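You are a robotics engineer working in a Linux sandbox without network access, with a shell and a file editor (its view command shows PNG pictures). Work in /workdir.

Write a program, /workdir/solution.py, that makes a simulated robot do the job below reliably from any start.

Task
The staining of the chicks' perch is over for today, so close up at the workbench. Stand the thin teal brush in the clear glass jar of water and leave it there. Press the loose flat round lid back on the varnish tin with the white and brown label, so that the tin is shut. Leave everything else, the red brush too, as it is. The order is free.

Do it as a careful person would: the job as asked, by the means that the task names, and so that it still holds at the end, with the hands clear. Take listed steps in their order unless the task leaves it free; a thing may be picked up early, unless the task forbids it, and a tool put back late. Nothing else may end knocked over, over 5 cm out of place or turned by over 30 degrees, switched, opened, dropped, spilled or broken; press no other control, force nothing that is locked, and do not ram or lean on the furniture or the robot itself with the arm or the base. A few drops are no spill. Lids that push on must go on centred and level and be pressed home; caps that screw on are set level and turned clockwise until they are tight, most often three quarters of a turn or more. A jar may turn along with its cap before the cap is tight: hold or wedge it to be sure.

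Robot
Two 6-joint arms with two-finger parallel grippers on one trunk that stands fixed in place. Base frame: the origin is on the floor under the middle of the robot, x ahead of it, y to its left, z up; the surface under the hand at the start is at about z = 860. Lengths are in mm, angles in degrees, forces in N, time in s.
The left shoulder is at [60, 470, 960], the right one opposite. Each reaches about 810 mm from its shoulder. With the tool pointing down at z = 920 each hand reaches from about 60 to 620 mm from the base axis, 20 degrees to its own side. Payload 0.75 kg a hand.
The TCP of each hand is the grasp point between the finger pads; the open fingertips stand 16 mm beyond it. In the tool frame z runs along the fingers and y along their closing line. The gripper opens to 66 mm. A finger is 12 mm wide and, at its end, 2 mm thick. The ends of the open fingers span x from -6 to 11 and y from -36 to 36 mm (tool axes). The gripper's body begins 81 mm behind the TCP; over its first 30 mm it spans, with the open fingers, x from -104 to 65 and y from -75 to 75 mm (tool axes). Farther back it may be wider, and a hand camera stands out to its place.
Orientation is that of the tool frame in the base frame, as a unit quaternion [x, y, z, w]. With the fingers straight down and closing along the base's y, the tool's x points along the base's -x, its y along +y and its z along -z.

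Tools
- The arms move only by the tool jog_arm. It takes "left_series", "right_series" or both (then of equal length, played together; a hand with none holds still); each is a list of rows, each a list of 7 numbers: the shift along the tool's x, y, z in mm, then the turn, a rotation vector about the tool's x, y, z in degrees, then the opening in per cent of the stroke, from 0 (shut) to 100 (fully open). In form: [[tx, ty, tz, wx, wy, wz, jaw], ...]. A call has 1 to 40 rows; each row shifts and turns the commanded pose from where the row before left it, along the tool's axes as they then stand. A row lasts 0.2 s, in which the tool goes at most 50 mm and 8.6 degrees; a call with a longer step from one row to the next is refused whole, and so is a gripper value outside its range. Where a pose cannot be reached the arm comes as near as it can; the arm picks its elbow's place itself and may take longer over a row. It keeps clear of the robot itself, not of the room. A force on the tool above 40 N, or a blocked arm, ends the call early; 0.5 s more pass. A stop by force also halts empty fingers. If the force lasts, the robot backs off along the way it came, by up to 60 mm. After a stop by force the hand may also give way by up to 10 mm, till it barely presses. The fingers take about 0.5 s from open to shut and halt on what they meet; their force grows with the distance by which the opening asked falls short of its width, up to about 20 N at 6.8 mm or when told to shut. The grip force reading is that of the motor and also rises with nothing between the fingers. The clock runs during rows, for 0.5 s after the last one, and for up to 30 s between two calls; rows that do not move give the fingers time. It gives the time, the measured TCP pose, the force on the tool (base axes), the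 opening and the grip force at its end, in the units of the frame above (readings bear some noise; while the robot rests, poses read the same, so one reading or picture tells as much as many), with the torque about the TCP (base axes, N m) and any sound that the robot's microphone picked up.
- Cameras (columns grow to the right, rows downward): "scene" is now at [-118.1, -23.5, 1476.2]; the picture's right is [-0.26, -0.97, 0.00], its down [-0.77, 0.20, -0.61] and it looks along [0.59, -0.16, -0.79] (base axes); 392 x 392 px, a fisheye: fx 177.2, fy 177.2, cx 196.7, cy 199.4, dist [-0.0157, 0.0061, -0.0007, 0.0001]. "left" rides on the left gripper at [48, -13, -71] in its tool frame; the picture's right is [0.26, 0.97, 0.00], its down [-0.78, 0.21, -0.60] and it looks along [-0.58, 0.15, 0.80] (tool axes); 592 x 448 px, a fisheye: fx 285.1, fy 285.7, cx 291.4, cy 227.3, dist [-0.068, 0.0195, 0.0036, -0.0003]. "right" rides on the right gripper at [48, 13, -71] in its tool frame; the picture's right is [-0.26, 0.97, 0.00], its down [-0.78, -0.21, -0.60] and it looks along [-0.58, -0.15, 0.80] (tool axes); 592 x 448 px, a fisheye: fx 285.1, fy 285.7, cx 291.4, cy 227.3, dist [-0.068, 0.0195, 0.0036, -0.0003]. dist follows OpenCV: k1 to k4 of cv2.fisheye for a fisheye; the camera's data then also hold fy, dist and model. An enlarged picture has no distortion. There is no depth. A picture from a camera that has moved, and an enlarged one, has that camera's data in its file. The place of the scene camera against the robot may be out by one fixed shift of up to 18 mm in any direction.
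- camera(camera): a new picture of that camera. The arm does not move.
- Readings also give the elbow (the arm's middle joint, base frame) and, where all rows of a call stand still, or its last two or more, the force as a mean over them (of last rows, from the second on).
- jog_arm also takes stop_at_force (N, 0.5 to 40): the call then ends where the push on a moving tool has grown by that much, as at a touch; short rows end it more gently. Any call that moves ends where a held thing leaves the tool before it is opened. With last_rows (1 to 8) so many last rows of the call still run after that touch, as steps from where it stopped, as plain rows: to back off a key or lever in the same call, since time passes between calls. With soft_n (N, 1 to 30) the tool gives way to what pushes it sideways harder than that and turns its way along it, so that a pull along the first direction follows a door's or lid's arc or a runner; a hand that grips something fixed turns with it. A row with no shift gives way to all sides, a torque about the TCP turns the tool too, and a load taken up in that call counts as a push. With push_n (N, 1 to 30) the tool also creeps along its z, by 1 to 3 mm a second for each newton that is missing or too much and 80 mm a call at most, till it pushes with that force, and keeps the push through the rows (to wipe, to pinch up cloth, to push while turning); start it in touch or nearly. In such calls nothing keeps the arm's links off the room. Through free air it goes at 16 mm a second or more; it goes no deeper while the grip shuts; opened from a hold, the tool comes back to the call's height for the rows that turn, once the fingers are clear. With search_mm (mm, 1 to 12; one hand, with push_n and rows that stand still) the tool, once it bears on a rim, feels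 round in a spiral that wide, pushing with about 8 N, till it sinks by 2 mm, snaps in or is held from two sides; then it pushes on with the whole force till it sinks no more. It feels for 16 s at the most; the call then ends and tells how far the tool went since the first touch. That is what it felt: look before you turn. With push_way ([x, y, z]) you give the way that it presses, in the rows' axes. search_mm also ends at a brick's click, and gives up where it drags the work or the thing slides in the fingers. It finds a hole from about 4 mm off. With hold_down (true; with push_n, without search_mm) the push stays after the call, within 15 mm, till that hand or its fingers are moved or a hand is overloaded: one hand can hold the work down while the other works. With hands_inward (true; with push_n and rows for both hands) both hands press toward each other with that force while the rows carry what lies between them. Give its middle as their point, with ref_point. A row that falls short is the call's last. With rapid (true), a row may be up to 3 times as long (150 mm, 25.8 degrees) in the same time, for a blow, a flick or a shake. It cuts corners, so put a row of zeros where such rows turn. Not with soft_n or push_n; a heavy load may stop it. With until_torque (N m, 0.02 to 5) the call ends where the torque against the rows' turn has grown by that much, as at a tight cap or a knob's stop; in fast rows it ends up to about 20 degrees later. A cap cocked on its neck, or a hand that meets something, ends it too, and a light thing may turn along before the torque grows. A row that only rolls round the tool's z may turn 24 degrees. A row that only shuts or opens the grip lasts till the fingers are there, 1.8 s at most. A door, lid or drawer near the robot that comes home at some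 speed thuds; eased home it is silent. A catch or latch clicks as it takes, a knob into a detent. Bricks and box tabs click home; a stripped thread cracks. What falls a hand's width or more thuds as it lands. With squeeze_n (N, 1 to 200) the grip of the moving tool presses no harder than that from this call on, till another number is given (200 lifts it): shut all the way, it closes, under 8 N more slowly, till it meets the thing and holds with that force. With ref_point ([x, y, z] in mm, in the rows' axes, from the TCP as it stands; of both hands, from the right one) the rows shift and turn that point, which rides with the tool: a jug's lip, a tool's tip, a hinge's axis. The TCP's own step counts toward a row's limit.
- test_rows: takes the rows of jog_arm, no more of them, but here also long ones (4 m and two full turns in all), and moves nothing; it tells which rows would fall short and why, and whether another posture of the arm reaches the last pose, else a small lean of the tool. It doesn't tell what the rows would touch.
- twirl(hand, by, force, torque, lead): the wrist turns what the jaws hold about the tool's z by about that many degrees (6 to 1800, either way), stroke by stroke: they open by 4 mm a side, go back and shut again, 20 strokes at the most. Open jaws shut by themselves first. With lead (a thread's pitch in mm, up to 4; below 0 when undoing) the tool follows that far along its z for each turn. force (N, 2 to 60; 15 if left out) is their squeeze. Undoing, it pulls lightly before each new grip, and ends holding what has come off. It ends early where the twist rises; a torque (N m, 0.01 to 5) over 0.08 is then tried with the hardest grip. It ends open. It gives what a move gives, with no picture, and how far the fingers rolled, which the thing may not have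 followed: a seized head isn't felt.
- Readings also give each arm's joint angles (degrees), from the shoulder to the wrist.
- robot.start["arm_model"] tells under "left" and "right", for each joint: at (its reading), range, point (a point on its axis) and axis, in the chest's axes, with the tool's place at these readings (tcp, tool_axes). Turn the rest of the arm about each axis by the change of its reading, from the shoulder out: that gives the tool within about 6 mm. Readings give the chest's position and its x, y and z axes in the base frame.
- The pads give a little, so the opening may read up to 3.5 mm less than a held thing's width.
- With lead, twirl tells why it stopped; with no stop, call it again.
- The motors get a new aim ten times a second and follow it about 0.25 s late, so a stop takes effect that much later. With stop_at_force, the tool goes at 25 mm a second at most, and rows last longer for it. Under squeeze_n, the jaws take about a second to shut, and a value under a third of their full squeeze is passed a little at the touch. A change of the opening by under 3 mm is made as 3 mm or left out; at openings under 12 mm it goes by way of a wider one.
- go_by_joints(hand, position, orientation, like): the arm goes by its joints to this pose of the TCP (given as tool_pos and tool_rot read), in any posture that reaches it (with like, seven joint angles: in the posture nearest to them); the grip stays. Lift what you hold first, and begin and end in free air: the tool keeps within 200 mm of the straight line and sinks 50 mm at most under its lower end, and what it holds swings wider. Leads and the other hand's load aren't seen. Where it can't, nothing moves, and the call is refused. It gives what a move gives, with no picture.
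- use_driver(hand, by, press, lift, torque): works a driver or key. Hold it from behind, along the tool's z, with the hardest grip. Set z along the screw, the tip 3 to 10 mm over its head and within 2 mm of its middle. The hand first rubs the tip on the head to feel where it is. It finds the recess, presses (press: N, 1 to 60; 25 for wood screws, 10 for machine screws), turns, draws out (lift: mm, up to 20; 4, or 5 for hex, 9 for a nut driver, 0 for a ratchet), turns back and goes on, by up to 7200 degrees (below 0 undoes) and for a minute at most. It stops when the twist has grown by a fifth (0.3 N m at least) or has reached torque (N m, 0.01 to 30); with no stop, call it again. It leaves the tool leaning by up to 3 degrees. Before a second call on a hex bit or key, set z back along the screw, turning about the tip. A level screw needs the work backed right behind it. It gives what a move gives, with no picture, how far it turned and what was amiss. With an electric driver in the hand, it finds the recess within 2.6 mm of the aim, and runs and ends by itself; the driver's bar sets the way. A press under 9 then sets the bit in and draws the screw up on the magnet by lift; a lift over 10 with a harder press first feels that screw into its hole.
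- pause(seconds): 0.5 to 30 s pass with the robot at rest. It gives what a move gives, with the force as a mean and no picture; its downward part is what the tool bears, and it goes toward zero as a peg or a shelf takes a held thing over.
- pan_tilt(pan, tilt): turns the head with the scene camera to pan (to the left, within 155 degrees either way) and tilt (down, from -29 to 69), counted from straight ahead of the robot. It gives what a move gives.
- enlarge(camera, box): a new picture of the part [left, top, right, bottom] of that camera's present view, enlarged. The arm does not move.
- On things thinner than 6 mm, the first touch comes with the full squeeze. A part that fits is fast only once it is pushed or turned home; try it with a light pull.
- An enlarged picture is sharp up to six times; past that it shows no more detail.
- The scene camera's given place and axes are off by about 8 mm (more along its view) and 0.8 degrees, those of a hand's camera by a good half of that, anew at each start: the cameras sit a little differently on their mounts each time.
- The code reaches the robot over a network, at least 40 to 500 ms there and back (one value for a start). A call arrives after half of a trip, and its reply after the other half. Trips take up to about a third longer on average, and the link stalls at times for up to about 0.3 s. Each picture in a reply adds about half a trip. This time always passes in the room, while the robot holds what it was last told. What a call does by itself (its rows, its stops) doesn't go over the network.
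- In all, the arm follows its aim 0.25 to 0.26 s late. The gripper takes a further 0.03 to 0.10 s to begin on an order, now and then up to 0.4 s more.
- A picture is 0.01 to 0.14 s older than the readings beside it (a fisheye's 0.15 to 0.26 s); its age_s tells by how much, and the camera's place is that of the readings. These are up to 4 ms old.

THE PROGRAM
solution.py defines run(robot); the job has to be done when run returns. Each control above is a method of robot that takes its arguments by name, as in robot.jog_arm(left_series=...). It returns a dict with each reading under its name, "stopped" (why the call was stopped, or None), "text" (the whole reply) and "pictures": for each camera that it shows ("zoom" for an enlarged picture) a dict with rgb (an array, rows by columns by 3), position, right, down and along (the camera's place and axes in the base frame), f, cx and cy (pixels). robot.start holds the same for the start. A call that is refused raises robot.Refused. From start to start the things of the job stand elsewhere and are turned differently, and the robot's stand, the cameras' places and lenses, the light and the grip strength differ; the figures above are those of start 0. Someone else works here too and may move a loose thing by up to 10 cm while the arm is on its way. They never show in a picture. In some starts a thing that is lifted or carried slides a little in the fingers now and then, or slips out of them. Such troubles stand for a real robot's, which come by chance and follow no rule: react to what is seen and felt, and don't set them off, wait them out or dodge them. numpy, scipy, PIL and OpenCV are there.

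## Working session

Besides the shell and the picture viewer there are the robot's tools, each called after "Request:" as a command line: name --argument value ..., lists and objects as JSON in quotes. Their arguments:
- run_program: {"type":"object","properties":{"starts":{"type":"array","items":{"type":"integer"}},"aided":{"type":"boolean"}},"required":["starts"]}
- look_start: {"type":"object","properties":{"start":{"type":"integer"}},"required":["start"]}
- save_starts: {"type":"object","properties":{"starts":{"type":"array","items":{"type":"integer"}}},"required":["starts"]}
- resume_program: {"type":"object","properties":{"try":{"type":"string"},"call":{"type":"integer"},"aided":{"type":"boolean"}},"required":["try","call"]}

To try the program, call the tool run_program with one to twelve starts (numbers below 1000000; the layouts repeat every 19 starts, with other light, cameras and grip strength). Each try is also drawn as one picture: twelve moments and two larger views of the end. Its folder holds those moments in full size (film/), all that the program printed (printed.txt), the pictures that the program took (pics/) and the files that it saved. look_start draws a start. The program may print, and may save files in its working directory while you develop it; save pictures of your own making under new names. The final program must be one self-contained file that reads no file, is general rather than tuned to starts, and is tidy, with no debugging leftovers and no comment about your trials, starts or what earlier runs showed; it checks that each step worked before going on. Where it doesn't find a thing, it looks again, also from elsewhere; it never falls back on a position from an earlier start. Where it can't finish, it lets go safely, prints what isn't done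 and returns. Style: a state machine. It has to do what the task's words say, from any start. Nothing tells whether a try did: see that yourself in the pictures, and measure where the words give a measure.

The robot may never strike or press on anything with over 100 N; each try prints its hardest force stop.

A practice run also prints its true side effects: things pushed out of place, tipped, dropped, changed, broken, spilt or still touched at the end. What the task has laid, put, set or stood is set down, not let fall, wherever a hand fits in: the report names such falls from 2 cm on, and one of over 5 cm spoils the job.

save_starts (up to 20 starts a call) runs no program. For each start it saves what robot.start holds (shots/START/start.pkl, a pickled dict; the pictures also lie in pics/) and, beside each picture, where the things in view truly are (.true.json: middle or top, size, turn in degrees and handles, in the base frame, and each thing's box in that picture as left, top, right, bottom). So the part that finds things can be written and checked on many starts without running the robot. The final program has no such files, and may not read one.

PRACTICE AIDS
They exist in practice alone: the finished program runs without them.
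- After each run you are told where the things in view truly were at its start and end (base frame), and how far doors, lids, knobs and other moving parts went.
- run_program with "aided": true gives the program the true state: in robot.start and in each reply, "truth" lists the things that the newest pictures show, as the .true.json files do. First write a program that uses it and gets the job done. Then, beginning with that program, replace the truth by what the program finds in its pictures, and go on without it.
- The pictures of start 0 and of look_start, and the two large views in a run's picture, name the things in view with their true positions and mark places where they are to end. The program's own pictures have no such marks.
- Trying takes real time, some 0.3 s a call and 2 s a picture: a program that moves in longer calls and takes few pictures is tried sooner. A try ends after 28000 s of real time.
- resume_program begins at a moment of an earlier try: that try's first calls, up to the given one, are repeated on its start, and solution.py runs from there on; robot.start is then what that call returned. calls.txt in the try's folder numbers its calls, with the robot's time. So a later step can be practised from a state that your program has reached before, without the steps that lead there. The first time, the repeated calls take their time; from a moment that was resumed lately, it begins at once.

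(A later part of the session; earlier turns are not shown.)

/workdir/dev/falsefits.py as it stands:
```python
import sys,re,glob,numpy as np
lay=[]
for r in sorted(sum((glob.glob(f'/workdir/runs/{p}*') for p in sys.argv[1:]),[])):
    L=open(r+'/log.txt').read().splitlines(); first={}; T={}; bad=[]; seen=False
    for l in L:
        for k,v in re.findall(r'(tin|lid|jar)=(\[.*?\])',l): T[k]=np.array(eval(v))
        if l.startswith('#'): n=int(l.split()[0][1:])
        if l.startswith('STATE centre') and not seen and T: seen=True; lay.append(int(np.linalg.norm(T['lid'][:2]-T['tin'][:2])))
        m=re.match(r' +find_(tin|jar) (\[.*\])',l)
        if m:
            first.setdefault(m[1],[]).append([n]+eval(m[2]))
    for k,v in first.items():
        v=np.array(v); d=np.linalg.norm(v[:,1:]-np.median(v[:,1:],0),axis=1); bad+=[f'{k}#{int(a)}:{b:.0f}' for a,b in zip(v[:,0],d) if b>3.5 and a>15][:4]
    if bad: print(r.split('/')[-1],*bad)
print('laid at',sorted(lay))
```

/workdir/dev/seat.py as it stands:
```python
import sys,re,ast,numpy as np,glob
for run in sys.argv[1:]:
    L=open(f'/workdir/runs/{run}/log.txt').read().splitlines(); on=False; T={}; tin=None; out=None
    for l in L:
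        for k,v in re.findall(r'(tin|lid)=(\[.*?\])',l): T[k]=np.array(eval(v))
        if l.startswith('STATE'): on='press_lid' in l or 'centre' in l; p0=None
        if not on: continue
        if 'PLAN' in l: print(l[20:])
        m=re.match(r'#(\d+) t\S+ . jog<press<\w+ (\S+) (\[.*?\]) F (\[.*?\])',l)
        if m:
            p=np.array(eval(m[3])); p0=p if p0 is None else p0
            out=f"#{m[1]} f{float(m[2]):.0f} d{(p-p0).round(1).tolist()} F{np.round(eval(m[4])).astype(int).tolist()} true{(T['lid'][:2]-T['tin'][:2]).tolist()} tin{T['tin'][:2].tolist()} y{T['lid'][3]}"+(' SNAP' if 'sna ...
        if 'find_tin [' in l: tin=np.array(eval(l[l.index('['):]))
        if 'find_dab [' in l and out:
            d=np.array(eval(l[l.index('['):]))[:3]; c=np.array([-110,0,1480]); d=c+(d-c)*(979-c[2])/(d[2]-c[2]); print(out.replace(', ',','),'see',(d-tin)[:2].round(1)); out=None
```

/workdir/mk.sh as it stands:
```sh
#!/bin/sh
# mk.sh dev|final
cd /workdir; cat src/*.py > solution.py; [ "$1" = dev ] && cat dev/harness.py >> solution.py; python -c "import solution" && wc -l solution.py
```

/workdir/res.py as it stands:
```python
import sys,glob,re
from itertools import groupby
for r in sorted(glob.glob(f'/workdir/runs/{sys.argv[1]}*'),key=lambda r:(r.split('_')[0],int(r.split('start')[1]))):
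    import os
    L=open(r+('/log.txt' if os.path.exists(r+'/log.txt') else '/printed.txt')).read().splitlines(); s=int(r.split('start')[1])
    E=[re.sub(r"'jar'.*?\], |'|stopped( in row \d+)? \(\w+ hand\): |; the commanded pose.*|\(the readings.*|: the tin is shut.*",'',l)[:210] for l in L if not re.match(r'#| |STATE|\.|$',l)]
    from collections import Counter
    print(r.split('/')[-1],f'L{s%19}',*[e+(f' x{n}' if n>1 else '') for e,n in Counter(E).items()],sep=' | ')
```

Request:
run_program --starts '[100,101,102,103,104,105,106,107,108,109,110,111]'

```text
start 100: the program ran to its end; ended at 205 s after 203 calls; force stops 0; side effects: none; picture: runs/044_start100/film.png
truly, at the start (base frame, mm): teal brush middle [265.0, 128.0, 865.0], turned -112.0 degrees; water jar middle [410.0, 153.0, 915.0], turned 66.0 degrees; wood varnish tin middle [492.0, -177.0, 918.0], turned -78.0 degrees; lid middle [290.0, -90.0, 862.0], turned -90.0 degrees; stain cup middle [560.0, -20.0, 896.0], turned -90.0 degrees; open stain tin middle [550.0, -390.0, 918.0], turned -90.0 degrees; right bench drawer middle [416.0, -140.0, 730.0], slid to 0.0 (shut 0.0, open 330.0)
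truly, at the end (base frame, mm): teal brush middle [421.0, 129.0, 962.0], turned 92.0 degrees; water jar middle [410.0, 153.0, 915.0], turned 66.0 degrees; wood varnish tin middle [492.0, -177.0, 918.0], turned -78.0 degrees; open stain tin middle [550.0, -390.0, 918.0], turned -90.0 degrees; short perch rail middle [535.0, 410.0, 879.0], turned -89.0 degrees; lid middle [492.0, -177.0, 979.0], turned -69.0 degrees
truly, parts that move: right bench drawer slides from 0 (shut) to 330 (open) mm: 0 at the start, 0 to 0 on the way, 0 at the end; middle bench drawer slides from 0 (shut) to 330 (open) mm: 0 at the start, 0 to 0 on the way, 0 at the end
Done: the tin is shut and the teal brush stands in the jar.

start 101: the program ran to its end; ended at 256 s after 174 calls; force stops 0; side effects: none; picture: runs/044_start101/film.png
truly, at the start (base frame, mm): teal brush middle [441.0, 191.0, 865.0], turned 93.0 degrees; water jar middle [371.0, 32.0, 915.0], turned -86.0 degrees; wood varnish tin middle [427.0, -181.0, 918.0], turned -106.0 degrees; lid middle [290.0, -90.0, 862.0], turned -90.0 degrees; stain cup middle [560.0, -20.0, 896.0], turned -90.0 degrees; open stain tin middle [550.0, -390.0, 918.0], turned -90.0 degrees; right bench drawer middle [416.0, -140.0, 730.0], slid to 0.0 (shut 0.0, open 330.0)
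truly, at the end (base frame, mm): teal brush middle [362.0, 8.0, 960.0], turned 58.0 degrees; water jar middle [371.0, 32.0, 915.0], turned -86.0 degrees; wood varnish tin middle [428.0, -181.0, 918.0], turned -106.0 degrees; open stain tin middle [550.0, -390.0, 918.0], turned -90.0 degrees; lid middle [428.0, -181.0, 979.0], turned -71.0 degrees; short perch rail middle [535.0, 410.0, 879.0], turned -89.0 degrees
truly, parts that move: right bench drawer slides from 0 (shut) to 330 (open) mm: 0 at the start, 0 to 0 on the way, 0 at the end; middle bench drawer slides from 0 (shut) to 330 (open) mm: 0 at the start, 0 to 0 on the way, 0 at the end
Done: the tin is shut and the teal brush stands in the jar.

start 102: the program ran to its end; ended at 213 s after 178 calls; force stops 0; side effects: none; picture: runs/044_start102/film.png
truly, at the start (base frame, mm): teal brush middle [286.0, 151.0, 865.0], turned -88.0 degrees; water jar middle [459.0, 30.0, 915.0], turned -149.0 degrees; wood varnish tin middle [478.0, -246.0, 918.0], turned -49.0 degrees; lid middle [340.0, -140.0, 862.0], turned -90.0 degrees; stain cup middle [610.0, -70.0, 896.0], turned -90.0 degrees
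truly, at the end (base frame, mm): teal brush middle [455.0, 4.0, 961.0], turned 56.0 degrees; water jar middle [459.0, 30.0, 915.0], turned -149.0 degrees; wood varnish tin middle [479.0, -246.0, 918.0], turned -49.0 degrees; lid middle [479.0, -246.0, 979.0], turned -70.0 degrees; open stain tin middle [600.0, -440.0, 918.0], turned -90.0 degrees; short perch rail middle [585.0, 360.0, 879.0], turned -89.0 degrees
truly, parts that move: right bench drawer slides from 0 (shut) to 330 (open) mm: 0 at the start, 0 to 0 on the way, 0 at the end; middle bench drawer slides from 0 (shut) to 330 (open) mm: 0 at the start, 0 to 0 on the way, 0 at the end
Done: the tin is shut and the teal brush stands in the jar.

start 103: the program ran to its end; ended at 232 s after 205 calls; force stops 0; side effects: none; picture: runs/044_start103/film.png
truly, at the start (base frame, mm): teal brush middle [344.0, 323.0, 865.0], turned -15.0 degrees; water jar middle [399.0, 130.0, 915.0], turned -8.0 degrees; wood varnish tin middle [443.0, -14.0, 918.0], turned -177.0 degrees; open stain tin middle [550.0, -340.0, 918.0], turned -90.0 degrees; lid middle [290.0, -40.0, 862.0], turned -90.0 degrees; stain cup middle [560.0, 30.0, 896.0], turned -90.0 degrees; short perch rail middle [535.0, 460.0, 879.0], turned -89.0 degrees
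truly, at the end (base frame, mm): teal brush middle [400.0, 112.0, 952.0], turned 81.0 degrees; water jar middle [399.0, 130.0, 915.0], turned -8.0 degrees; wood varnish tin middle [443.0, -14.0, 918.0], turned -177.0 degrees; short perch rail middle [535.0, 460.0, 879.0], turned -89.0 degrees; open stain tin middle [550.0, -340.0, 918.0], turned -90.0 degrees; middle bench drawer middle [416.0, 370.0, 730.0], slid to 0.0 (shut 0.0, open 330.0)
truly, parts that move: middle bench drawer slides from 0 (shut) to 330 (open) mm: 0 at the start, 0 to 0 on the way, 0 at the end; right bench drawer slides from 0 (shut) to 330 (open) mm: 0 at the start, 0 to 0 on the way, 0 at the end
take_brush: the brush has been moved
Done: the tin is shut and the teal brush stands in the jar.

start 104: the program ran to its end; ended at 223 s after 187 calls; force stops 0; side effects: none; picture: runs/044_start104/film.png
truly, at the start (base frame, mm): teal brush middle [386.0, 233.0, 865.0], turned 117.0 degrees; water jar middle [500.0, 150.0, 915.0], turned -90.0 degrees; wood varnish tin middle [465.0, -148.0, 918.0], turned -165.0 degrees; lid middle [340.0, -40.0, 862.0], turned -90.0 degrees; stain cup middle [610.0, 30.0, 896.0], turned -90.0 degrees
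truly, at the end (base frame, mm): teal brush middle [488.0, 127.0, 961.0], turned 63.0 degrees; water jar middle [500.0, 150.0, 915.0], turned -90.0 degrees; wood varnish tin middle [466.0, -148.0, 918.0], turned -165.0 degrees; short perch rail middle [585.0, 460.0, 879.0], turned -89.0 degrees; lid middle [466.0, -148.0, 979.0], turned -60.0 degrees; open stain tin middle [600.0, -340.0, 918.0], turned -90.0 degrees
truly, parts that move: right bench drawer slides from 0 (shut) to 330 (open) mm: 0 at the start, 0 to 0 on the way, 0 at the end; middle bench drawer slides from 0 (shut) to 330 (open) mm: 0 at the start, 0 to 0 on the way, 0 at the end
Done: the tin is shut and the teal brush stands in the jar.

start 105: the program ran to its end; ended at 168 s after 173 calls; force stops 0; side effects: none; picture: runs/044_start105/film.png
truly, at the start (base frame, mm): teal brush middle [323.0, 195.0, 865.0], turned 1.0 degrees; water jar middle [419.0, -13.0, 915.0], turned 96.0 degrees; wood varnish tin middle [468.0, -249.0, 918.0], turned -170.0 degrees; lid middle [290.0, -190.0, 862.0], turned -90.0 degrees; stain cup middle [560.0, -120.0, 896.0], turned -90.0 degrees; short perch rail middle [535.0, 310.0, 879.0], turned -89.0 degrees; right bench drawer middle [416.0, -240.0, 730.0], slid to 0.0 (shut 0.0, open 330.0)
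truly, at the end (base frame, mm): teal brush middle [407.0, -28.0, 954.0], turned 45.0 degrees; water jar middle [419.0, -13.0, 915.0], turned 96.0 degrees; wood varnish tin middle [468.0, -249.0, 918.0], turned -170.0 degrees; lid middle [468.0, -249.0, 979.0], turned -69.0 degrees; open stain tin middle [550.0, -490.0, 918.0], turned -90.0 degrees; short perch rail middle [535.0, 310.0, 879.0], turned -89.0 degrees
truly, parts that move: right bench drawer slides from 0 (shut) to 330 (open) mm: 0 at the start, 0 to 0 on the way, 0 at the end; middle bench drawer slides from 0 (shut) to 330 (open) mm: 0 at the start, 0 to 0 on the way, 0 at the end
Done: the tin is shut and the teal brush stands in the jar.

start 106: the program ran to its end; ended at 177 s after 179 calls; force stops 0; side effects: none; picture: runs/044_start106/film.png
truly, at the start (base frame, mm): teal brush middle [392.0, 205.0, 865.0], turned -127.0 degrees; water jar middle [371.0, 5.0, 915.0], turned -84.0 degrees; wood varnish tin middle [485.0, -208.0, 918.0], turned -148.0 degrees; lid middle [290.0, -140.0, 862.0], turned -90.0 degrees; stain cup middle [560.0, -70.0, 896.0], turned -90.0 degrees; open stain tin middle [550.0, -440.0, 918.0], turned -90.0 degrees; right bench drawer middle [416.0, -190.0, 730.0], slid to 0.0 (shut 0.0, open 330.0)
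truly, at the end (base frame, mm): teal brush middle [363.0, -20.0, 961.0], turned 71.0 degrees; water jar middle [371.0, 5.0, 915.0], turned -84.0 degrees; wood varnish tin middle [486.0, -208.0, 918.0], turned -148.0 degrees; open stain tin middle [550.0, -440.0, 918.0], turned -90.0 degrees; lid middle [486.0, -208.0, 979.0], turned -73.0 degrees; short perch rail middle [535.0, 360.0, 879.0], turned -89.0 degrees
truly, parts that move: right bench drawer slides from 0 (shut) to 330 (open) mm: 0 at the start, 0 to 0 on the way, 0 at the end; middle bench drawer slides from 0 (shut) to 330 (open) mm: 0 at the start, 0 to 0 on the way, 0 at the end
Done: the tin is shut and the teal brush stands in the jar.

start 107: the program ran to its end; ended at 211 s after 176 calls; force stops 0; side effects: none; picture: runs/044_start107/film.png
truly, at the start (base frame, mm): teal brush middle [359.0, 251.0, 865.0], turned -176.0 degrees; water jar middle [463.0, 129.0, 915.0], turned -123.0 degrees; wood varnish tin middle [510.0, -186.0, 918.0], turned -53.0 degrees; lid middle [340.0, -90.0, 862.0], turned -90.0 degrees
truly, at the end (base frame, mm): teal brush middle [457.0, 103.0, 962.0], turned 85.0 degrees; water jar middle [463.0, 129.0, 915.0], turned -123.0 degrees; wood varnish tin middle [511.0, -186.0, 918.0], turned -53.0 degrees; lid middle [511.0, -186.0, 979.0], turned -71.0 degrees; open stain tin middle [600.0, -390.0, 918.0], turned -90.0 degrees; short perch rail middle [585.0, 410.0, 879.0], turned -89.0 degrees
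truly, parts that move: right bench drawer slides from 0 (shut) to 330 (open) mm: 0 at the start, 0 to 0 on the way, 0 at the end; middle bench drawer slides from 0 (shut) to 330 (open) mm: 0 at the start, 0 to 0 on the way, 0 at the end
Done: the tin is shut and the teal brush stands in the jar.

start 108: the program ran to its end; ended at 277 s after 221 calls; force stops 0; side effects: none; picture: runs/044_start108/film.png
truly, at the start (base frame, mm): teal brush middle [318.0, 193.0, 865.0], turned 80.0 degrees; water jar middle [416.0, 9.0, 915.0], turned -157.0 degrees; wood varnish tin middle [418.0, -229.0, 918.0], turned 55.0 degrees; lid middle [290.0, -190.0, 862.0], turned -90.0 degrees; stain cup middle [560.0, -120.0, 896.0], turned -90.0 degrees; short perch rail middle [535.0, 310.0, 879.0], turned -89.0 degrees; right bench drawer middle [416.0, -240.0, 730.0], slid to 0.0 (shut 0.0, open 330.0)
truly, at the end (base frame, mm): teal brush middle [410.0, -17.0, 963.0], turned 84.0 degrees; water jar middle [416.0, 9.0, 915.0], turned -157.0 degrees; wood varnish tin middle [418.0, -229.0, 918.0], turned 55.0 degrees; lid middle [418.0, -229.0, 979.0], turned -71.0 degrees; open stain tin middle [550.0, -490.0, 918.0], turned -90.0 degrees; short perch rail middle [535.0, 310.0, 879.0], turned -89.0 degrees
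truly, parts that move: right bench drawer slides from 0 (shut) to 330 (open) mm: 0 at the start, 0 to 0 on the way, 0 at the end; middle bench drawer slides from 0 (shut) to 330 (open) mm: 0 at the start, 0 to 0 on the way, 0 at the end
stand_brush: there is no room or reach to stand the brush in the jar
Done: the tin is shut and the teal brush stands in the jar.

start 109: the program ran to its end; ended at 201 s after 183 calls; force stops 0; side effects: none; picture: runs/044_start109/film.png
truly, at the start (base frame, mm): teal brush middle [334.0, 332.0, 865.0], turned -173.0 degrees; water jar middle [410.0, 200.0, 915.0], turned -19.0 degrees; wood varnish tin middle [424.0, -183.0, 918.0], turned -140.0 degrees; lid middle [290.0, -90.0, 862.0], turned -90.0 degrees; stain cup middle [560.0, -20.0, 896.0], turned -90.0 degrees
truly, at the end (base frame, mm): teal brush middle [416.0, 180.0, 956.0], turned 133.0 degrees; water jar middle [410.0, 200.0, 915.0], turned -19.0 degrees; wood varnish tin middle [425.0, -183.0, 918.0], turned -140.0 degrees; lid middle [425.0, -183.0, 979.0], turned -69.0 degrees; open stain tin middle [550.0, -390.0, 918.0], turned -90.0 degrees; short perch rail middle [535.0, 410.0, 879.0], turned -89.0 degrees
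truly, parts that move: right bench drawer slides from 0 (shut) to 330 (open) mm: 0 at the start, 0 to 0 on the way, 0 at the end; middle bench drawer slides from 0 (shut) to 330 (open) mm: 0 at the start, 0 to 0 on the way, 0 at the end
Done: the tin is shut and the teal brush stands in the jar.

start 110: the program ran to its end; ended at 180 s after 186 calls; force stops 0; side effects: none; picture: runs/044_start110/film.png
truly, at the start (base frame, mm): teal brush middle [366.0, 21.0, 865.0], turned 167.0 degrees; water jar middle [456.0, 123.0, 915.0], turned 6.0 degrees; wood varnish tin middle [460.0, -138.0, 918.0], turned 176.0 degrees; lid middle [340.0, -140.0, 862.0], turned -90.0 degrees
truly, at the end (base frame, mm): teal brush middle [444.0, 99.0, 962.0], turned 96.0 degrees; water jar middle [456.0, 123.0, 915.0], turned 6.0 degrees; wood varnish tin middle [461.0, -138.0, 918.0], turned 176.0 degrees; open stain tin middle [600.0, -440.0, 918.0], turned -90.0 degrees; short perch rail middle [585.0, 360.0, 879.0], turned -89.0 degrees; lid middle [461.0, -138.0, 979.0], turned -60.0 degrees
truly, parts that move: right bench drawer slides from 0 (shut) to 330 (open) mm: 0 at the start, 0 to 0 on the way, 0 at the end; middle bench drawer slides from 0 (shut) to 330 (open) mm: 0 at the start, 0 to 0 on the way, 0 at the end
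Done: the tin is shut and the teal brush stands in the jar.

start 111: the program ran to its end; ended at 227 s after 187 calls; force stops 0; side effects: none; picture: runs/044_start111/film.png
truly, at the start (base frame, mm): teal brush middle [367.0, 283.0, 865.0], turned 99.0 degrees; water jar middle [413.0, -6.0, 915.0], turned 172.0 degrees; wood varnish tin middle [496.0, -229.0, 918.0], turned 17.0 degrees; lid middle [290.0, -140.0, 862.0], turned -90.0 degrees; stain cup middle [560.0, -70.0, 896.0], turned -90.0 degrees; open stain tin middle [550.0, -440.0, 918.0], turned -90.0 degrees; right bench drawer middle [416.0, -190.0, 730.0], slid to 0.0 (shut 0.0, open 330.0)
truly, at the end (base frame, mm): teal brush middle [398.0, -28.0, 962.0], turned 86.0 degrees; water jar middle [413.0, -6.0, 915.0], turned 172.0 degrees; wood varnish tin middle [497.0, -229.0, 918.0], turned 18.0 degrees; open stain tin middle [550.0, -440.0, 918.0], turned -90.0 degrees; lid middle [497.0, -229.0, 979.0], turned -71.0 degrees; short perch rail middle [535.0, 360.0, 879.0], turned -89.0 degrees
truly, parts that move: right bench drawer slides from 0 (shut) to 330 (open) mm: 0 at the start, 0 to 0 on the way, 0 at the end; middle bench drawer slides from 0 (shut) to 330 (open) mm: 0 at the start, 0 to 0 on the way, 0 at the end
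Done: the tin is shut and the teal brush stands in the jar.
```

```bash
cd /workdir && cp solution.py /tmp/solution_044.py && cp solution.py dev/solution_044.txt && rm -rf /tmp/src_044 && cp -r src /tmp/src_044; ls runs/044_start103/pics | grep png | tail -5
cat > dev/ends.py <<'E'
import sys,glob,cv2,numpy as np
ims=[]
for r in sorted(glob.glob(f'/workdir/runs/{sys.argv[1]}*')):
    P=sorted(glob.glob(r+'/pics/*.png'))
    im=np.hstack([cv2.resize(cv2.imread(p),(190,190),interpolation=cv2.INTER_AREA) for p in P[-2:]]); cv2.putText(im,r.split('start')[1],(3,14),0,.5,(0,255,255),1); ims.append(im)
ims+=[ims[0]*0]*(-len(ims)%3)
cv2.imwrite('/workdir/v/a.png',np.vstack([np.hstack(ims[k:k+3]) for k in range(0,len(ims),3)]))
E
python dev/ends.py 044
```

```text
222_zoom.png
233_zoom.png
234_zoom.png
235_zoom.png
236_zoom.png
```

View /workdir/v/a.png

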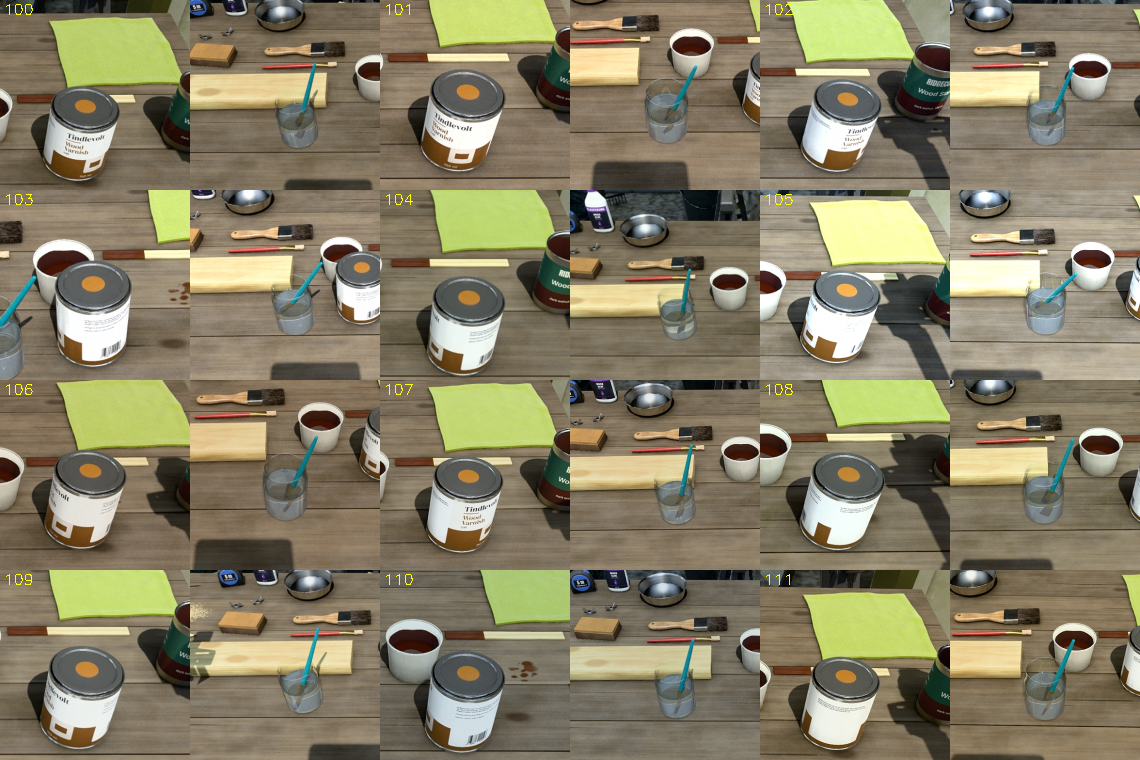

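```bash
cd /workdir && diff -r src /tmp/src_044 && ./mk.sh dev
```

```text
1388 solution.py
```

Request:
run_program --starts '[108,112,113,114,115,116,117,118,119,120,121,122]' --aided true

```text
start 108: the program ran to its end; ended at 215 s after 179 calls; force stops 0; side effects: none; picture: runs/045_start108/film.png
truly, at the start (base frame, mm): teal brush middle [318.0, 193.0, 865.0], turned 80.0 degrees; water jar middle [416.0, 9.0, 915.0], turned -157.0 degrees; wood varnish tin middle [418.0, -229.0, 918.0], turned 55.0 degrees; lid middle [290.0, -190.0, 862.0], turned -90.0 degrees; stain cup middle [560.0, -120.0, 896.0], turned -90.0 degrees; short perch rail middle [535.0, 310.0, 879.0], turned -89.0 degrees; right bench drawer middle [416.0, -240.0, 730.0], slid to 0.0 (shut 0.0, open 330.0)
truly, at the end (base frame, mm): teal brush middle [410.0, -8.0, 951.0], turned 82.0 degrees; water jar middle [416.0, 9.0, 915.0], turned -157.0 degrees; wood varnish tin middle [418.0, -229.0, 918.0], turned 55.0 degrees; lid middle [418.0, -229.0, 979.0], turned -70.0 degrees; open stain tin middle [550.0, -490.0, 918.0], turned -90.0 degrees; short perch rail middle [535.0, 310.0, 879.0], turned -89.0 degrees
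truly, parts that move: right bench drawer slides from 0 (shut) to 330 (open) mm: 0 at the start, 0 to 0 on the way, 0 at the end; middle bench drawer slides from 0 (shut) to 330 (open) mm: 0 at the start, 0 to 0 on the way, 0 at the end

start 112: the program ran to its end; ended at 206 s after 211 calls; force stops 0; side effects: none; picture: runs/045_start112/film.png
truly, at the start (base frame, mm): teal brush middle [255.0, -20.0, 865.0], turned 79.0 degrees; water jar middle [410.0, 114.0, 915.0], turned -167.0 degrees; wood varnish tin middle [517.0, -257.0, 918.0], turned -22.0 degrees; lid middle [290.0, -190.0, 862.0], turned -90.0 degrees; stain cup middle [560.0, -120.0, 896.0], turned -90.0 degrees; short perch rail middle [535.0, 310.0, 879.0], turned -89.0 degrees; right bench drawer middle [416.0, -240.0, 730.0], slid to 0.0 (shut 0.0, open 330.0)
truly, at the end (base frame, mm): teal brush middle [426.0, 94.0, 961.0], turned 156.0 degrees; water jar middle [410.0, 114.0, 915.0], turned -167.0 degrees; wood varnish tin middle [517.0, -257.0, 918.0], turned -22.0 degrees; lid middle [517.0, -257.0, 979.0], turned -70.0 degrees; open stain tin middle [550.0, -490.0, 918.0], turned -90.0 degrees; short perch rail middle [535.0, 310.0, 879.0], turned -89.0 degrees
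truly, parts that move: right bench drawer slides from 0 (shut) to 330 (open) mm: 0 at the start, 0 to 0 on the way, 0 at the end; middle bench drawer slides from 0 (shut) to 330 (open) mm: 0 at the start, 0 to 0 on the way, 0 at the end

start 113: the program ran to its end; ended at 173 s after 178 calls; force stops 0; side effects: none; picture: runs/045_start113/film.png
truly, at the start (base frame, mm): teal brush middle [301.0, 322.0, 865.0], turned 100.0 degrees; water jar middle [421.0, 156.0, 915.0], turned -71.0 degrees; wood varnish tin middle [424.0, -101.0, 918.0], turned 158.0 degrees; lid middle [290.0, -90.0, 862.0], turned -90.0 degrees; stain cup middle [560.0, -20.0, 896.0], turned -90.0 degrees; short perch rail middle [535.0, 410.0, 879.0], turned -89.0 degrees
truly, at the end (base frame, mm): teal brush middle [423.0, 130.0, 962.0], turned 93.0 degrees; water jar middle [421.0, 156.0, 915.0], turned -71.0 degrees; wood varnish tin middle [425.0, -100.0, 918.0], turned 158.0 degrees; open stain tin middle [550.0, -390.0, 918.0], turned -90.0 degrees; short perch rail middle [535.0, 410.0, 879.0], turned -89.0 degrees; lid middle [425.0, -100.0, 979.0], turned -59.0 degrees
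truly, parts that move: right bench drawer slides from 0 (shut) to 330 (open) mm: 0 at the start, 0 to 0 on the way, 0 at the end; middle bench drawer slides from 0 (shut) to 330 (open) mm: 0 at the start, 0 to 0 on the way, 0 at the end

start 114: the program ran to its end; ended at 202 s after 189 calls; force stops 0; side effects: none; picture: runs/045_start114/film.png
truly, at the start (base frame, mm): teal brush middle [302.0, 244.0, 865.0], turned -90.0 degrees; water jar middle [415.0, 93.0, 915.0], turned 65.0 degrees; wood varnish tin middle [408.0, -257.0, 918.0], turned 91.0 degrees; lid middle [290.0, -140.0, 862.0], turned -90.0 degrees; stain cup middle [560.0, -70.0, 896.0], turned -90.0 degrees; open stain tin middle [550.0, -440.0, 918.0], turned -90.0 degrees; right bench drawer middle [416.0, -190.0, 730.0], slid to 0.0 (shut 0.0, open 330.0)
truly, at the end (base frame, mm): teal brush middle [417.0, 66.0, 961.0], turned 70.0 degrees; water jar middle [415.0, 93.0, 915.0], turned 65.0 degrees; wood varnish tin middle [409.0, -257.0, 918.0], turned 91.0 degrees; lid middle [409.0, -257.0, 979.0], turned -79.0 degrees; open stain tin middle [550.0, -440.0, 918.0], turned -90.0 degrees; short perch rail middle [535.0, 360.0, 879.0], turned -89.0 degrees
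truly, parts that move: right bench drawer slides from 0 (shut) to 330 (open) mm: 0 at the start, 0 to 0 on the way, 0 at the end; middle bench drawer slides from 0 (shut) to 330 (open) mm: 0 at the start, 0 to 0 on the way, 0 at the end; left bench drawer slides from 0 (shut) to 330 (open) mm: 0 at the start, 0 to 0 on the way, 0 at the end

start 115: the program ran to its end; ended at 178 s after 191 calls; force stops 0; side effects: none; picture: runs/045_start115/film.png
truly, at the start (base frame, mm): teal brush middle [270.0, 246.0, 865.0], turned -134.0 degrees; water jar middle [423.0, 247.0, 915.0], turned 178.0 degrees; wood varnish tin middle [409.0, 37.0, 918.0], turned 165.0 degrees; open stain tin middle [550.0, -340.0, 918.0], turned -90.0 degrees; lid middle [290.0, -40.0, 862.0], turned -90.0 degrees; stain cup middle [560.0, 30.0, 896.0], turned -90.0 degrees; short perch rail middle [535.0, 460.0, 879.0], turned -89.0 degrees
truly, at the end (base frame, mm): teal brush middle [442.0, 227.0, 964.0], turned 137.0 degrees; water jar middle [423.0, 247.0, 915.0], turned 178.0 degrees; wood varnish tin middle [409.0, 37.0, 918.0], turned 165.0 degrees; short perch rail middle [535.0, 460.0, 879.0], turned -89.0 degrees; open stain tin middle [550.0, -340.0, 918.0], turned -90.0 degrees; middle bench drawer middle [416.0, 370.0, 730.0], slid to 0.0 (shut 0.0, open 330.0)
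truly, parts that move: middle bench drawer slides from 0 (shut) to 330 (open) mm: 0 at the start, 0 to 0 on the way, 0 at the end; right bench drawer slides from 0 (shut) to 330 (open) mm: 0 at the start, 0 to 0 on the way, 0 at the end

start 116: the program ran to its end; ended at 193 s after 193 calls; force stops 0; side effects: none; picture: runs/045_start116/film.png
truly, at the start (base frame, mm): teal brush middle [256.0, 140.0, 865.0], turned 125.0 degrees; water jar middle [414.0, 111.0, 915.0], turned -163.0 degrees; wood varnish tin middle [457.0, -210.0, 918.0], turned -73.0 degrees; lid middle [290.0, -140.0, 862.0], turned -90.0 degrees; short perch rail middle [535.0, 360.0, 879.0], turned -89.0 degrees; stain cup middle [560.0, -70.0, 896.0], turned -90.0 degrees; open stain tin middle [550.0, -440.0, 918.0], turned -90.0 degrees; right bench drawer middle [416.0, -190.0, 730.0], slid to 0.0 (shut 0.0, open 330.0)
truly, at the end (base frame, mm): teal brush middle [435.0, 98.0, 960.0], turned 170.0 degrees; water jar middle [414.0, 111.0, 915.0], turned -163.0 degrees; wood varnish tin middle [457.0, -210.0, 918.0], turned -73.0 degrees; open stain tin middle [550.0, -440.0, 918.0], turned -90.0 degrees; lid middle [457.0, -210.0, 979.0], turned -70.0 degrees; short perch rail middle [535.0, 360.0, 879.0], turned -89.0 degrees
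truly, parts that move: right bench drawer slides from 0 (shut) to 330 (open) mm: 0 at the start, 0 to 0 on the way, 0 at the end; middle bench drawer slides from 0 (shut) to 330 (open) mm: 0 at the start, 0 to 0 on the way, 0 at the end

start 117: the program ran to its end; ended at 385 s after 364 calls; force stops 0; side effects: none; picture: runs/045_start117/film.png
truly, at the start (base frame, mm): teal brush middle [276.0, 167.0, 865.0], turned 94.0 degrees; water jar middle [414.0, 99.0, 915.0], turned -38.0 degrees; wood varnish tin middle [424.0, -155.0, 918.0], turned 174.0 degrees; lid middle [290.0, -90.0, 862.0], turned -90.0 degrees; stain cup middle [560.0, -20.0, 896.0], turned -90.0 degrees
truly, at the end (base frame, mm): teal brush middle [424.0, 74.0, 961.0], turned 131.0 degrees; water jar middle [414.0, 99.0, 915.0], turned -38.0 degrees; wood varnish tin middle [427.0, -152.0, 918.0], turned 173.0 degrees; open stain tin middle [550.0, -390.0, 918.0], turned -90.0 degrees; short perch rail middle [535.0, 410.0, 879.0], turned -89.0 degrees; lid middle [427.0, -152.0, 979.0], turned -67.0 degrees
truly, parts that move: right bench drawer slides from 0 (shut) to 330 (open) mm: 0 at the start, 0 to 0 on the way, 0 at the end; middle bench drawer slides from 0 (shut) to 330 (open) mm: 0 at the start, 0 to 0 on the way, 0 at the end

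start 118: the program ran to its end; ended at 227 s after 178 calls; force stops 0; side effects: none; picture: runs/045_start118/film.png
truly, at the start (base frame, mm): teal brush middle [339.0, 216.0, 865.0], turned -169.0 degrees; water jar middle [408.0, 15.0, 915.0], turned 55.0 degrees; wood varnish tin middle [431.0, -200.0, 918.0], turned 11.0 degrees; lid middle [290.0, -140.0, 862.0], turned -90.0 degrees; short perch rail middle [535.0, 360.0, 879.0], turned -89.0 degrees; stain cup middle [560.0, -70.0, 896.0], turned -90.0 degrees; open stain tin middle [550.0, -440.0, 918.0], turned -90.0 degrees
truly, at the end (base frame, mm): teal brush middle [405.0, -11.0, 962.0], turned 97.0 degrees; water jar middle [408.0, 15.0, 915.0], turned 55.0 degrees; wood varnish tin middle [432.0, -200.0, 918.0], turned 11.0 degrees; lid middle [432.0, -200.0, 979.0], turned -71.0 degrees; open stain tin middle [550.0, -440.0, 918.0], turned -90.0 degrees; short perch rail middle [535.0, 360.0, 879.0], turned -89.0 degrees
truly, parts that move: right bench drawer slides from 0 (shut) to 330 (open) mm: 0 at the start, 0 to 0 on the way, 0 at the end; middle bench drawer slides from 0 (shut) to 330 (open) mm: 0 at the start, 0 to 0 on the way, 0 at the end

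start 119: the program ran to its end; ended at 269 s after 271 calls; force stops 0; side effects: none; picture: runs/045_start119/film.png
truly, at the start (base frame, mm): teal brush middle [265.0, 128.0, 865.0], turned -112.0 degrees; water jar middle [410.0, 153.0, 915.0], turned 66.0 degrees; wood varnish tin middle [492.0, -177.0, 918.0], turned -78.0 degrees; lid middle [290.0, -90.0, 862.0], turned -90.0 degrees; stain cup middle [560.0, -20.0, 896.0], turned -90.0 degrees
truly, at the end (base frame, mm): teal brush middle [420.0, 129.0, 962.0], turned 103.0 degrees; water jar middle [410.0, 153.0, 915.0], turned 66.0 degrees; wood varnish tin middle [492.0, -177.0, 918.0], turned -78.0 degrees; open stain tin middle [550.0, -390.0, 918.0], turned -90.0 degrees; short perch rail middle [535.0, 410.0, 879.0], turned -89.0 degrees; lid middle [492.0, -177.0, 979.0], turned -61.0 degrees
truly, parts that move: right bench drawer slides from 0 (shut) to 330 (open) mm: 0 at the start, 0 to 0 on the way, 0 at the end; middle bench drawer slides from 0 (shut) to 330 (open) mm: 0 at the start, 0 to 0 on the way, 0 at the end

start 120: the program ran to its end; ended at 183 s after 175 calls; force stops 0; side effects: none; picture: runs/045_start120/film.png
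truly, at the start (base frame, mm): teal brush middle [441.0, 191.0, 865.0], turned 93.0 degrees; water jar middle [371.0, 32.0, 915.0], turned -86.0 degrees; wood varnish tin middle [427.0, -181.0, 918.0], turned -106.0 degrees; lid middle [290.0, -90.0, 862.0], turned -90.0 degrees; short perch rail middle [535.0, 410.0, 879.0], turned -89.0 degrees; stain cup middle [560.0, -20.0, 896.0], turned -90.0 degrees
truly, at the end (base frame, mm): teal brush middle [361.0, 8.0, 961.0], turned 59.0 degrees; water jar middle [371.0, 32.0, 915.0], turned -86.0 degrees; wood varnish tin middle [428.0, -181.0, 918.0], turned -106.0 degrees; open stain tin middle [550.0, -390.0, 918.0], turned -90.0 degrees; lid middle [428.0, -181.0, 979.0], turned -71.0 degrees; short perch rail middle [535.0, 410.0, 879.0], turned -89.0 degrees
truly, parts that move: right bench drawer slides from 0 (shut) to 330 (open) mm: 0 at the start, 0 to 0 on the way, 0 at the end; middle bench drawer slides from 0 (shut) to 330 (open) mm: 0 at the start, 0 to 0 on the way, 0 at the end

start 121: the program ran to its end; ended at 275 s after 183 calls; force stops 0; side effects: none; picture: runs/045_start121/film.png
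truly, at the start (base frame, mm): teal brush middle [286.0, 151.0, 865.0], turned -88.0 degrees; water jar middle [459.0, 30.0, 915.0], turned -149.0 degrees; wood varnish tin middle [478.0, -246.0, 918.0], turned -49.0 degrees; lid middle [340.0, -140.0, 862.0], turned -90.0 degrees; short perch rail middle [585.0, 360.0, 879.0], turned -89.0 degrees; stain cup middle [610.0, -70.0, 896.0], turned -90.0 degrees
truly, at the end (base frame, mm): teal brush middle [461.0, 3.0, 962.0], turned 79.0 degrees; water jar middle [459.0, 30.0, 915.0], turned -149.0 degrees; wood varnish tin middle [478.0, -246.0, 918.0], turned -49.0 degrees; lid middle [478.0, -246.0, 979.0], turned -70.0 degrees; open stain tin middle [600.0, -440.0, 918.0], turned -90.0 degrees; short perch rail middle [585.0, 360.0, 879.0], turned -89.0 degrees
truly, parts that move: right bench drawer slides from 0 (shut) to 330 (open) mm: 0 at the start, 0 to 0 on the way, 0 at the end; middle bench drawer slides from 0 (shut) to 330 (open) mm: 0 at the start, 0 to 0 on the way, 0 at the end

start 122: the program ran to its end; ended at 373 s after 358 calls; force stops 0; side effects: none; picture: runs/045_start122/film.png
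truly, at the start (base frame, mm): teal brush middle [344.0, 323.0, 865.0], turned -15.0 degrees; water jar middle [399.0, 130.0, 915.0], turned -8.0 degrees; wood varnish tin middle [443.0, -14.0, 918.0], turned -177.0 degrees; open stain tin middle [550.0, -340.0, 918.0], turned -90.0 degrees; lid middle [290.0, -40.0, 862.0], turned -90.0 degrees
truly, at the end (base frame, mm): teal brush middle [412.0, 106.0, 963.0], turned 99.0 degrees; water jar middle [399.0, 130.0, 915.0], turned -8.0 degrees; wood varnish tin middle [443.0, -14.0, 918.0], turned -177.0 degrees; short perch rail middle [535.0, 460.0, 879.0], turned -89.0 degrees; open stain tin middle [550.0, -340.0, 918.0], turned -90.0 degrees; middle bench drawer middle [416.0, 370.0, 730.0], slid to 0.0 (shut 0.0, open 330.0)
truly, parts that move: middle bench drawer slides from 0 (shut) to 330 (open) mm: 0 at the start, 0 to 0 on the way, 0 at the end; right bench drawer slides from 0 (shut) to 330 (open) mm: 0 at the start, 0 to 0 on the way, 0 at the end
```

```bash
cd /workdir && R=$(ls runs | tail -1 | cut -d_ -f1); python res.py $R | sed 's/tin: \[[^]]*\], //'; python dev/falsefits.py $R
```

```text
045_start108 | L13 | Done | END {survey: 3, centre_lid: 2, stand_brush: 2} {br: [410, -8, 951, 82, 59, 864], lid: [418, -229, 979, -70, 0, 978]}
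045_start112 | L17 | take_brush: the brush has been moved | Done | END {survey: 4, centre_lid: 2, take_brush: 2, stand_brush: 2} {br: [426, 94, 961, 156, 75, 864], lid: [517, -257, 979, -70, 0, 978]}
045_start113 | L18 | Done | END {survey: 3, centre_lid: 2} {br: [423, 130, 962, 93, 75, 864], lid: [425, -100, 979, -59, 0, 978]}
045_start114 | L0 | take_brush: the brush has been moved | Done | END {survey: 4, centre_lid: 2, take_brush: 2} {br: [417, 66, 961, 70, 74, 864], lid: [409, -257, 979, -79, 0, 978]}
045_start115 | L1 | Done | END {survey: 3, centre_lid: 2, stand_brush: 2} {br: [442, 227, 964, 137, 87, 865], lid: [409, 37, 979, -132, 0, 978]}
045_start116 | L2 | Done | END {survey: 3, centre_lid: 2, stand_brush: 2} {br: [435, 98, 960, 170, 86, 865], lid: [457, -210, 979, -70, 0, 978]}
045_start117 | L3 | centre_lid: tried too often | Not done: the lid is not pressed home on the varnish tin. | END {survey: 7, centre_lid: 10, press_lid: 4, stand_brush: 2} {br: [424, 74, 961, 131, 73, 864], lid: [427, -152, 979, -67, 0, 978]}
045_start118 | L4 | Done | END {survey: 3, centre_lid: 2} {br: [405, -11, 962, 97, 75, 864], lid: [432, -200, 979, -71, 0, 978]}
045_start119 | L5 | stand_brush: go_by_joints was stopped: the held thing left the tool x2 | take_brush: the brush has been moved | Done | END {survey: 6, centre_lid: 2, take_brush: 4, stand_brush: 4, recover: 3} {br: [420, 129, 962, 103, 90, 865], lid: [492, -177, 979, -61, 0, 978]}
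045_start120 | L6 | Done | END {survey: 3, centre_lid: 2} {br: [361, 8, 961, 59, 73, 864], lid: [428, -181, 979, -71, 0, 978]}
045_start121 | L7 | Done | END {survey: 3, centre_lid: 2, stand_brush: 2} {br: [461, 3, 962, 79, 76, 864], lid: [478, -246, 979, -70, 0, 978]}
045_start122 | L8 | centre_lid: tried too often | Not done: the lid is not pressed home on the varnish tin. | END {survey: 3, centre_lid: 10} {br: [412, 106, 963, 99, 77, 864], lid: [437, -14, 979, -48, 0, 977]}
045_start117 tin#71:8 tin#78:4 tin#98:4 tin#111:6
laid at [27, 28, 29, 29, 29, 30, 30, 31, 31, 31, 34, 36]
```

```bash
cd /workdir; python dev/seat.py 045_start122 | sed -E 's/ q \[.*//; s/ y-?[0-9]+//; s/tin\[[0-9,-]*\]//' | head -64; grep -n 'heard' runs/045_start117/log.txt | cut -c1-200;  python dev/seat.py 045_start117 | sed -E 's/ q \[.*//; s/ y-?[0-9]+//' | head -14
```

```text
 right cost/room [192.7, 1000.0] z [-3.0, 7.0, -56.8]
#111 f3 d[0.0,0.0,0.0] F[6,8,8] true[-24,-17]  see [-24.  -17.1]
#114 f3 d[6.5,5.9,-0.1] F[8,9,20] true[-23,-16]  see [-23.3 -16.2]
#116 f3 d[14.2,12.1,-0.3] F[8,10,22] true[-19,-13]  see [-19.4 -12.7]
 right cost/room [231.8, 1000.0] z [-3.0, 13.8, -55.5]
#136 f3 d[0.0,0.0,0.0] F[15,13,12] true[-19,-13]  see [-18.6 -12.1]
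#139 f3 d[6.6,6.5,-0.1] F[13,14,18] true[-19,-12]  see [-18.9 -12.4]
 right cost/room [236.2, 1000.0] z [-3.0, 13.8, -55.5]
#158 f3 d[0.0,0.0,0.0] F[-10,-11,-3] true[-19,-12]  see [-18.  -11.2]
#161 f3 d[6.8,6.7,-0.4] F[7,7,20] true[-18,-12]  see [-16.3  -9.9]
 right cost/room [233.0, 1000.0] z [-3.0, 13.8, -55.5]
#179 f3 d[0.0,0.0,0.0] F[-1,-2,2] true[-18,-11]  see [-17.7 -11.4]
#182 f3 d[7.6,7.4,-0.7] F[10,8,22] true[-17,-10]  see [-17.5 -10.4]
 right cost/room [234.4, 1000.0] z [-3.0, 13.8, -55.5]
#204 f3 d[0.0,0.0,0.0] F[17,17,10] true[-17,-10]  see [-16.4  -9.6]
#207 f3 d[7.7,4.7,0.1] F[14,14,15] true[-17,-10]  see [-17.1 -10. ]
 right cost/room [239.8, 1000.0] z [-3.0, 13.8, -55.5]
#226 f3 d[0.0,0.0,0.0] F[-12,-14,-4] true[-17,-10]  see [-16.5  -9.1]
#229 f3 d[7.1,7.2,-0.5] F[7,8,21] true[-16,-9]  see [-15.9  -8.7]
 right cost/room [236.4, 1000.0] z [-3.0, 13.8, -55.5]
#249 f3 d[0.0,0.0,0.0] F[16,17,10] true[-16,-9]  see [-15.8  -8.2]
#252 f3 d[7.1,4.7,0.0] F[9,10,14] true[-16,-8]  see [-15.9  -8.5]
#254 f3 d[14.5,10.7,-0.1] F[11,12,19] true[-15,-7]  see [-14.5  -7.4]
 right cost/room [237.8, 1000.0] z [-3.0, 13.8, -55.5]
#272 f3 d[0.0,0.0,0.0] F[-16,-17,-5] true[-15,-7]  see [-14.2  -7.1]
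#275 f3 d[7.5,6.9,-0.6] F[9,9,22] true[-13,-5]  see [-13.1  -5.6]
#277 f3 d[15.4,12.3,-0.4] F[10,11,23] true[-7,-1]  see [-7.5 -1. ]
 right cost/room [257.0, 1000.0] z [-3.0, 13.8, -55.5]
#297 f3 d[0.0,0.0,0.0] F[20,18,9] true[-7,0]  see [-7.1 -1. ]
#300 f3 d[3.2,0.4,0.3] F[14,14,12] true[-7,0]  see [-7.1 -0.9]
#302 f3 d[8.1,1.2,0.0] F[13,12,16] true[-7,0]  see [-6.9 -0.8]
#304 f3 d[11.9,2.3,-0.2] F[12,12,17] true[-6,0]  see [-6.6 -0.5]
 right cost/room [368.3, 1000.0] z [-3.0, 0.0, -57.2]
#107 f3 d[0.0,0.0,0.0] F[10,9,12] true[-35,-8] tin[424,-155] see [-36.1  -5. ]
#110 f3 d[5.3,1.8,0.1] F[1,2,7] true[-34,-7] tin[424,-155] see [-32.4  -3.1]
 right cost/room [141.6, 1000.0] z [-3.0, 0.0, -57.2]
#130 f3 d[0.0,0.0,0.0] F[12,11,9] true[-34,-7] tin[424,-155] see [-35.8  -2.4]
#133 f3 d[7.1,1.1,-0.1] F[-3,-2,7] true[-31,-5] tin[424,-155] see [-31.6  -2.1]
#135 f3 d[13.5,3.3,-0.5] F[-14,-9,11] true[-25,-3] tin[424,-155] see [-25.2  -2.1]
#137 f3 d[23.1,5.8,-0.4] F[-8,-3,16] true[-15,0] tin[424,-155] see [-15.2   0.4]
#139 f3 d[32.5,6.5,-0.5] F[-10,-3,15] true[-6,1] tin[424,-155] see [-7.5  1.6]
#141 f3 d[37.4,6.5,-0.5] F[-6,2,17] true[-1,1] tin[424,-155] see [-2.6  1.3]
#143 f8 d[39.2,5.3,0.1] F[-9,-2,17] true[0,0] tin[424,-155] see [-0.3  0.3]
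#145 f8 d[39.4,5.3,0.1] F[-10,-2,16] true[0,0] tin[424,-155] see [-0.   0.1]
 right cost/room [417.3, 190.7] z [-15.8, 0.0, -55.1]
#164 f21 d[1.0,0.8,0.1] F[2,2,27] true[0,0] tin[426,-154] see [ 0.5 -0.2]
```

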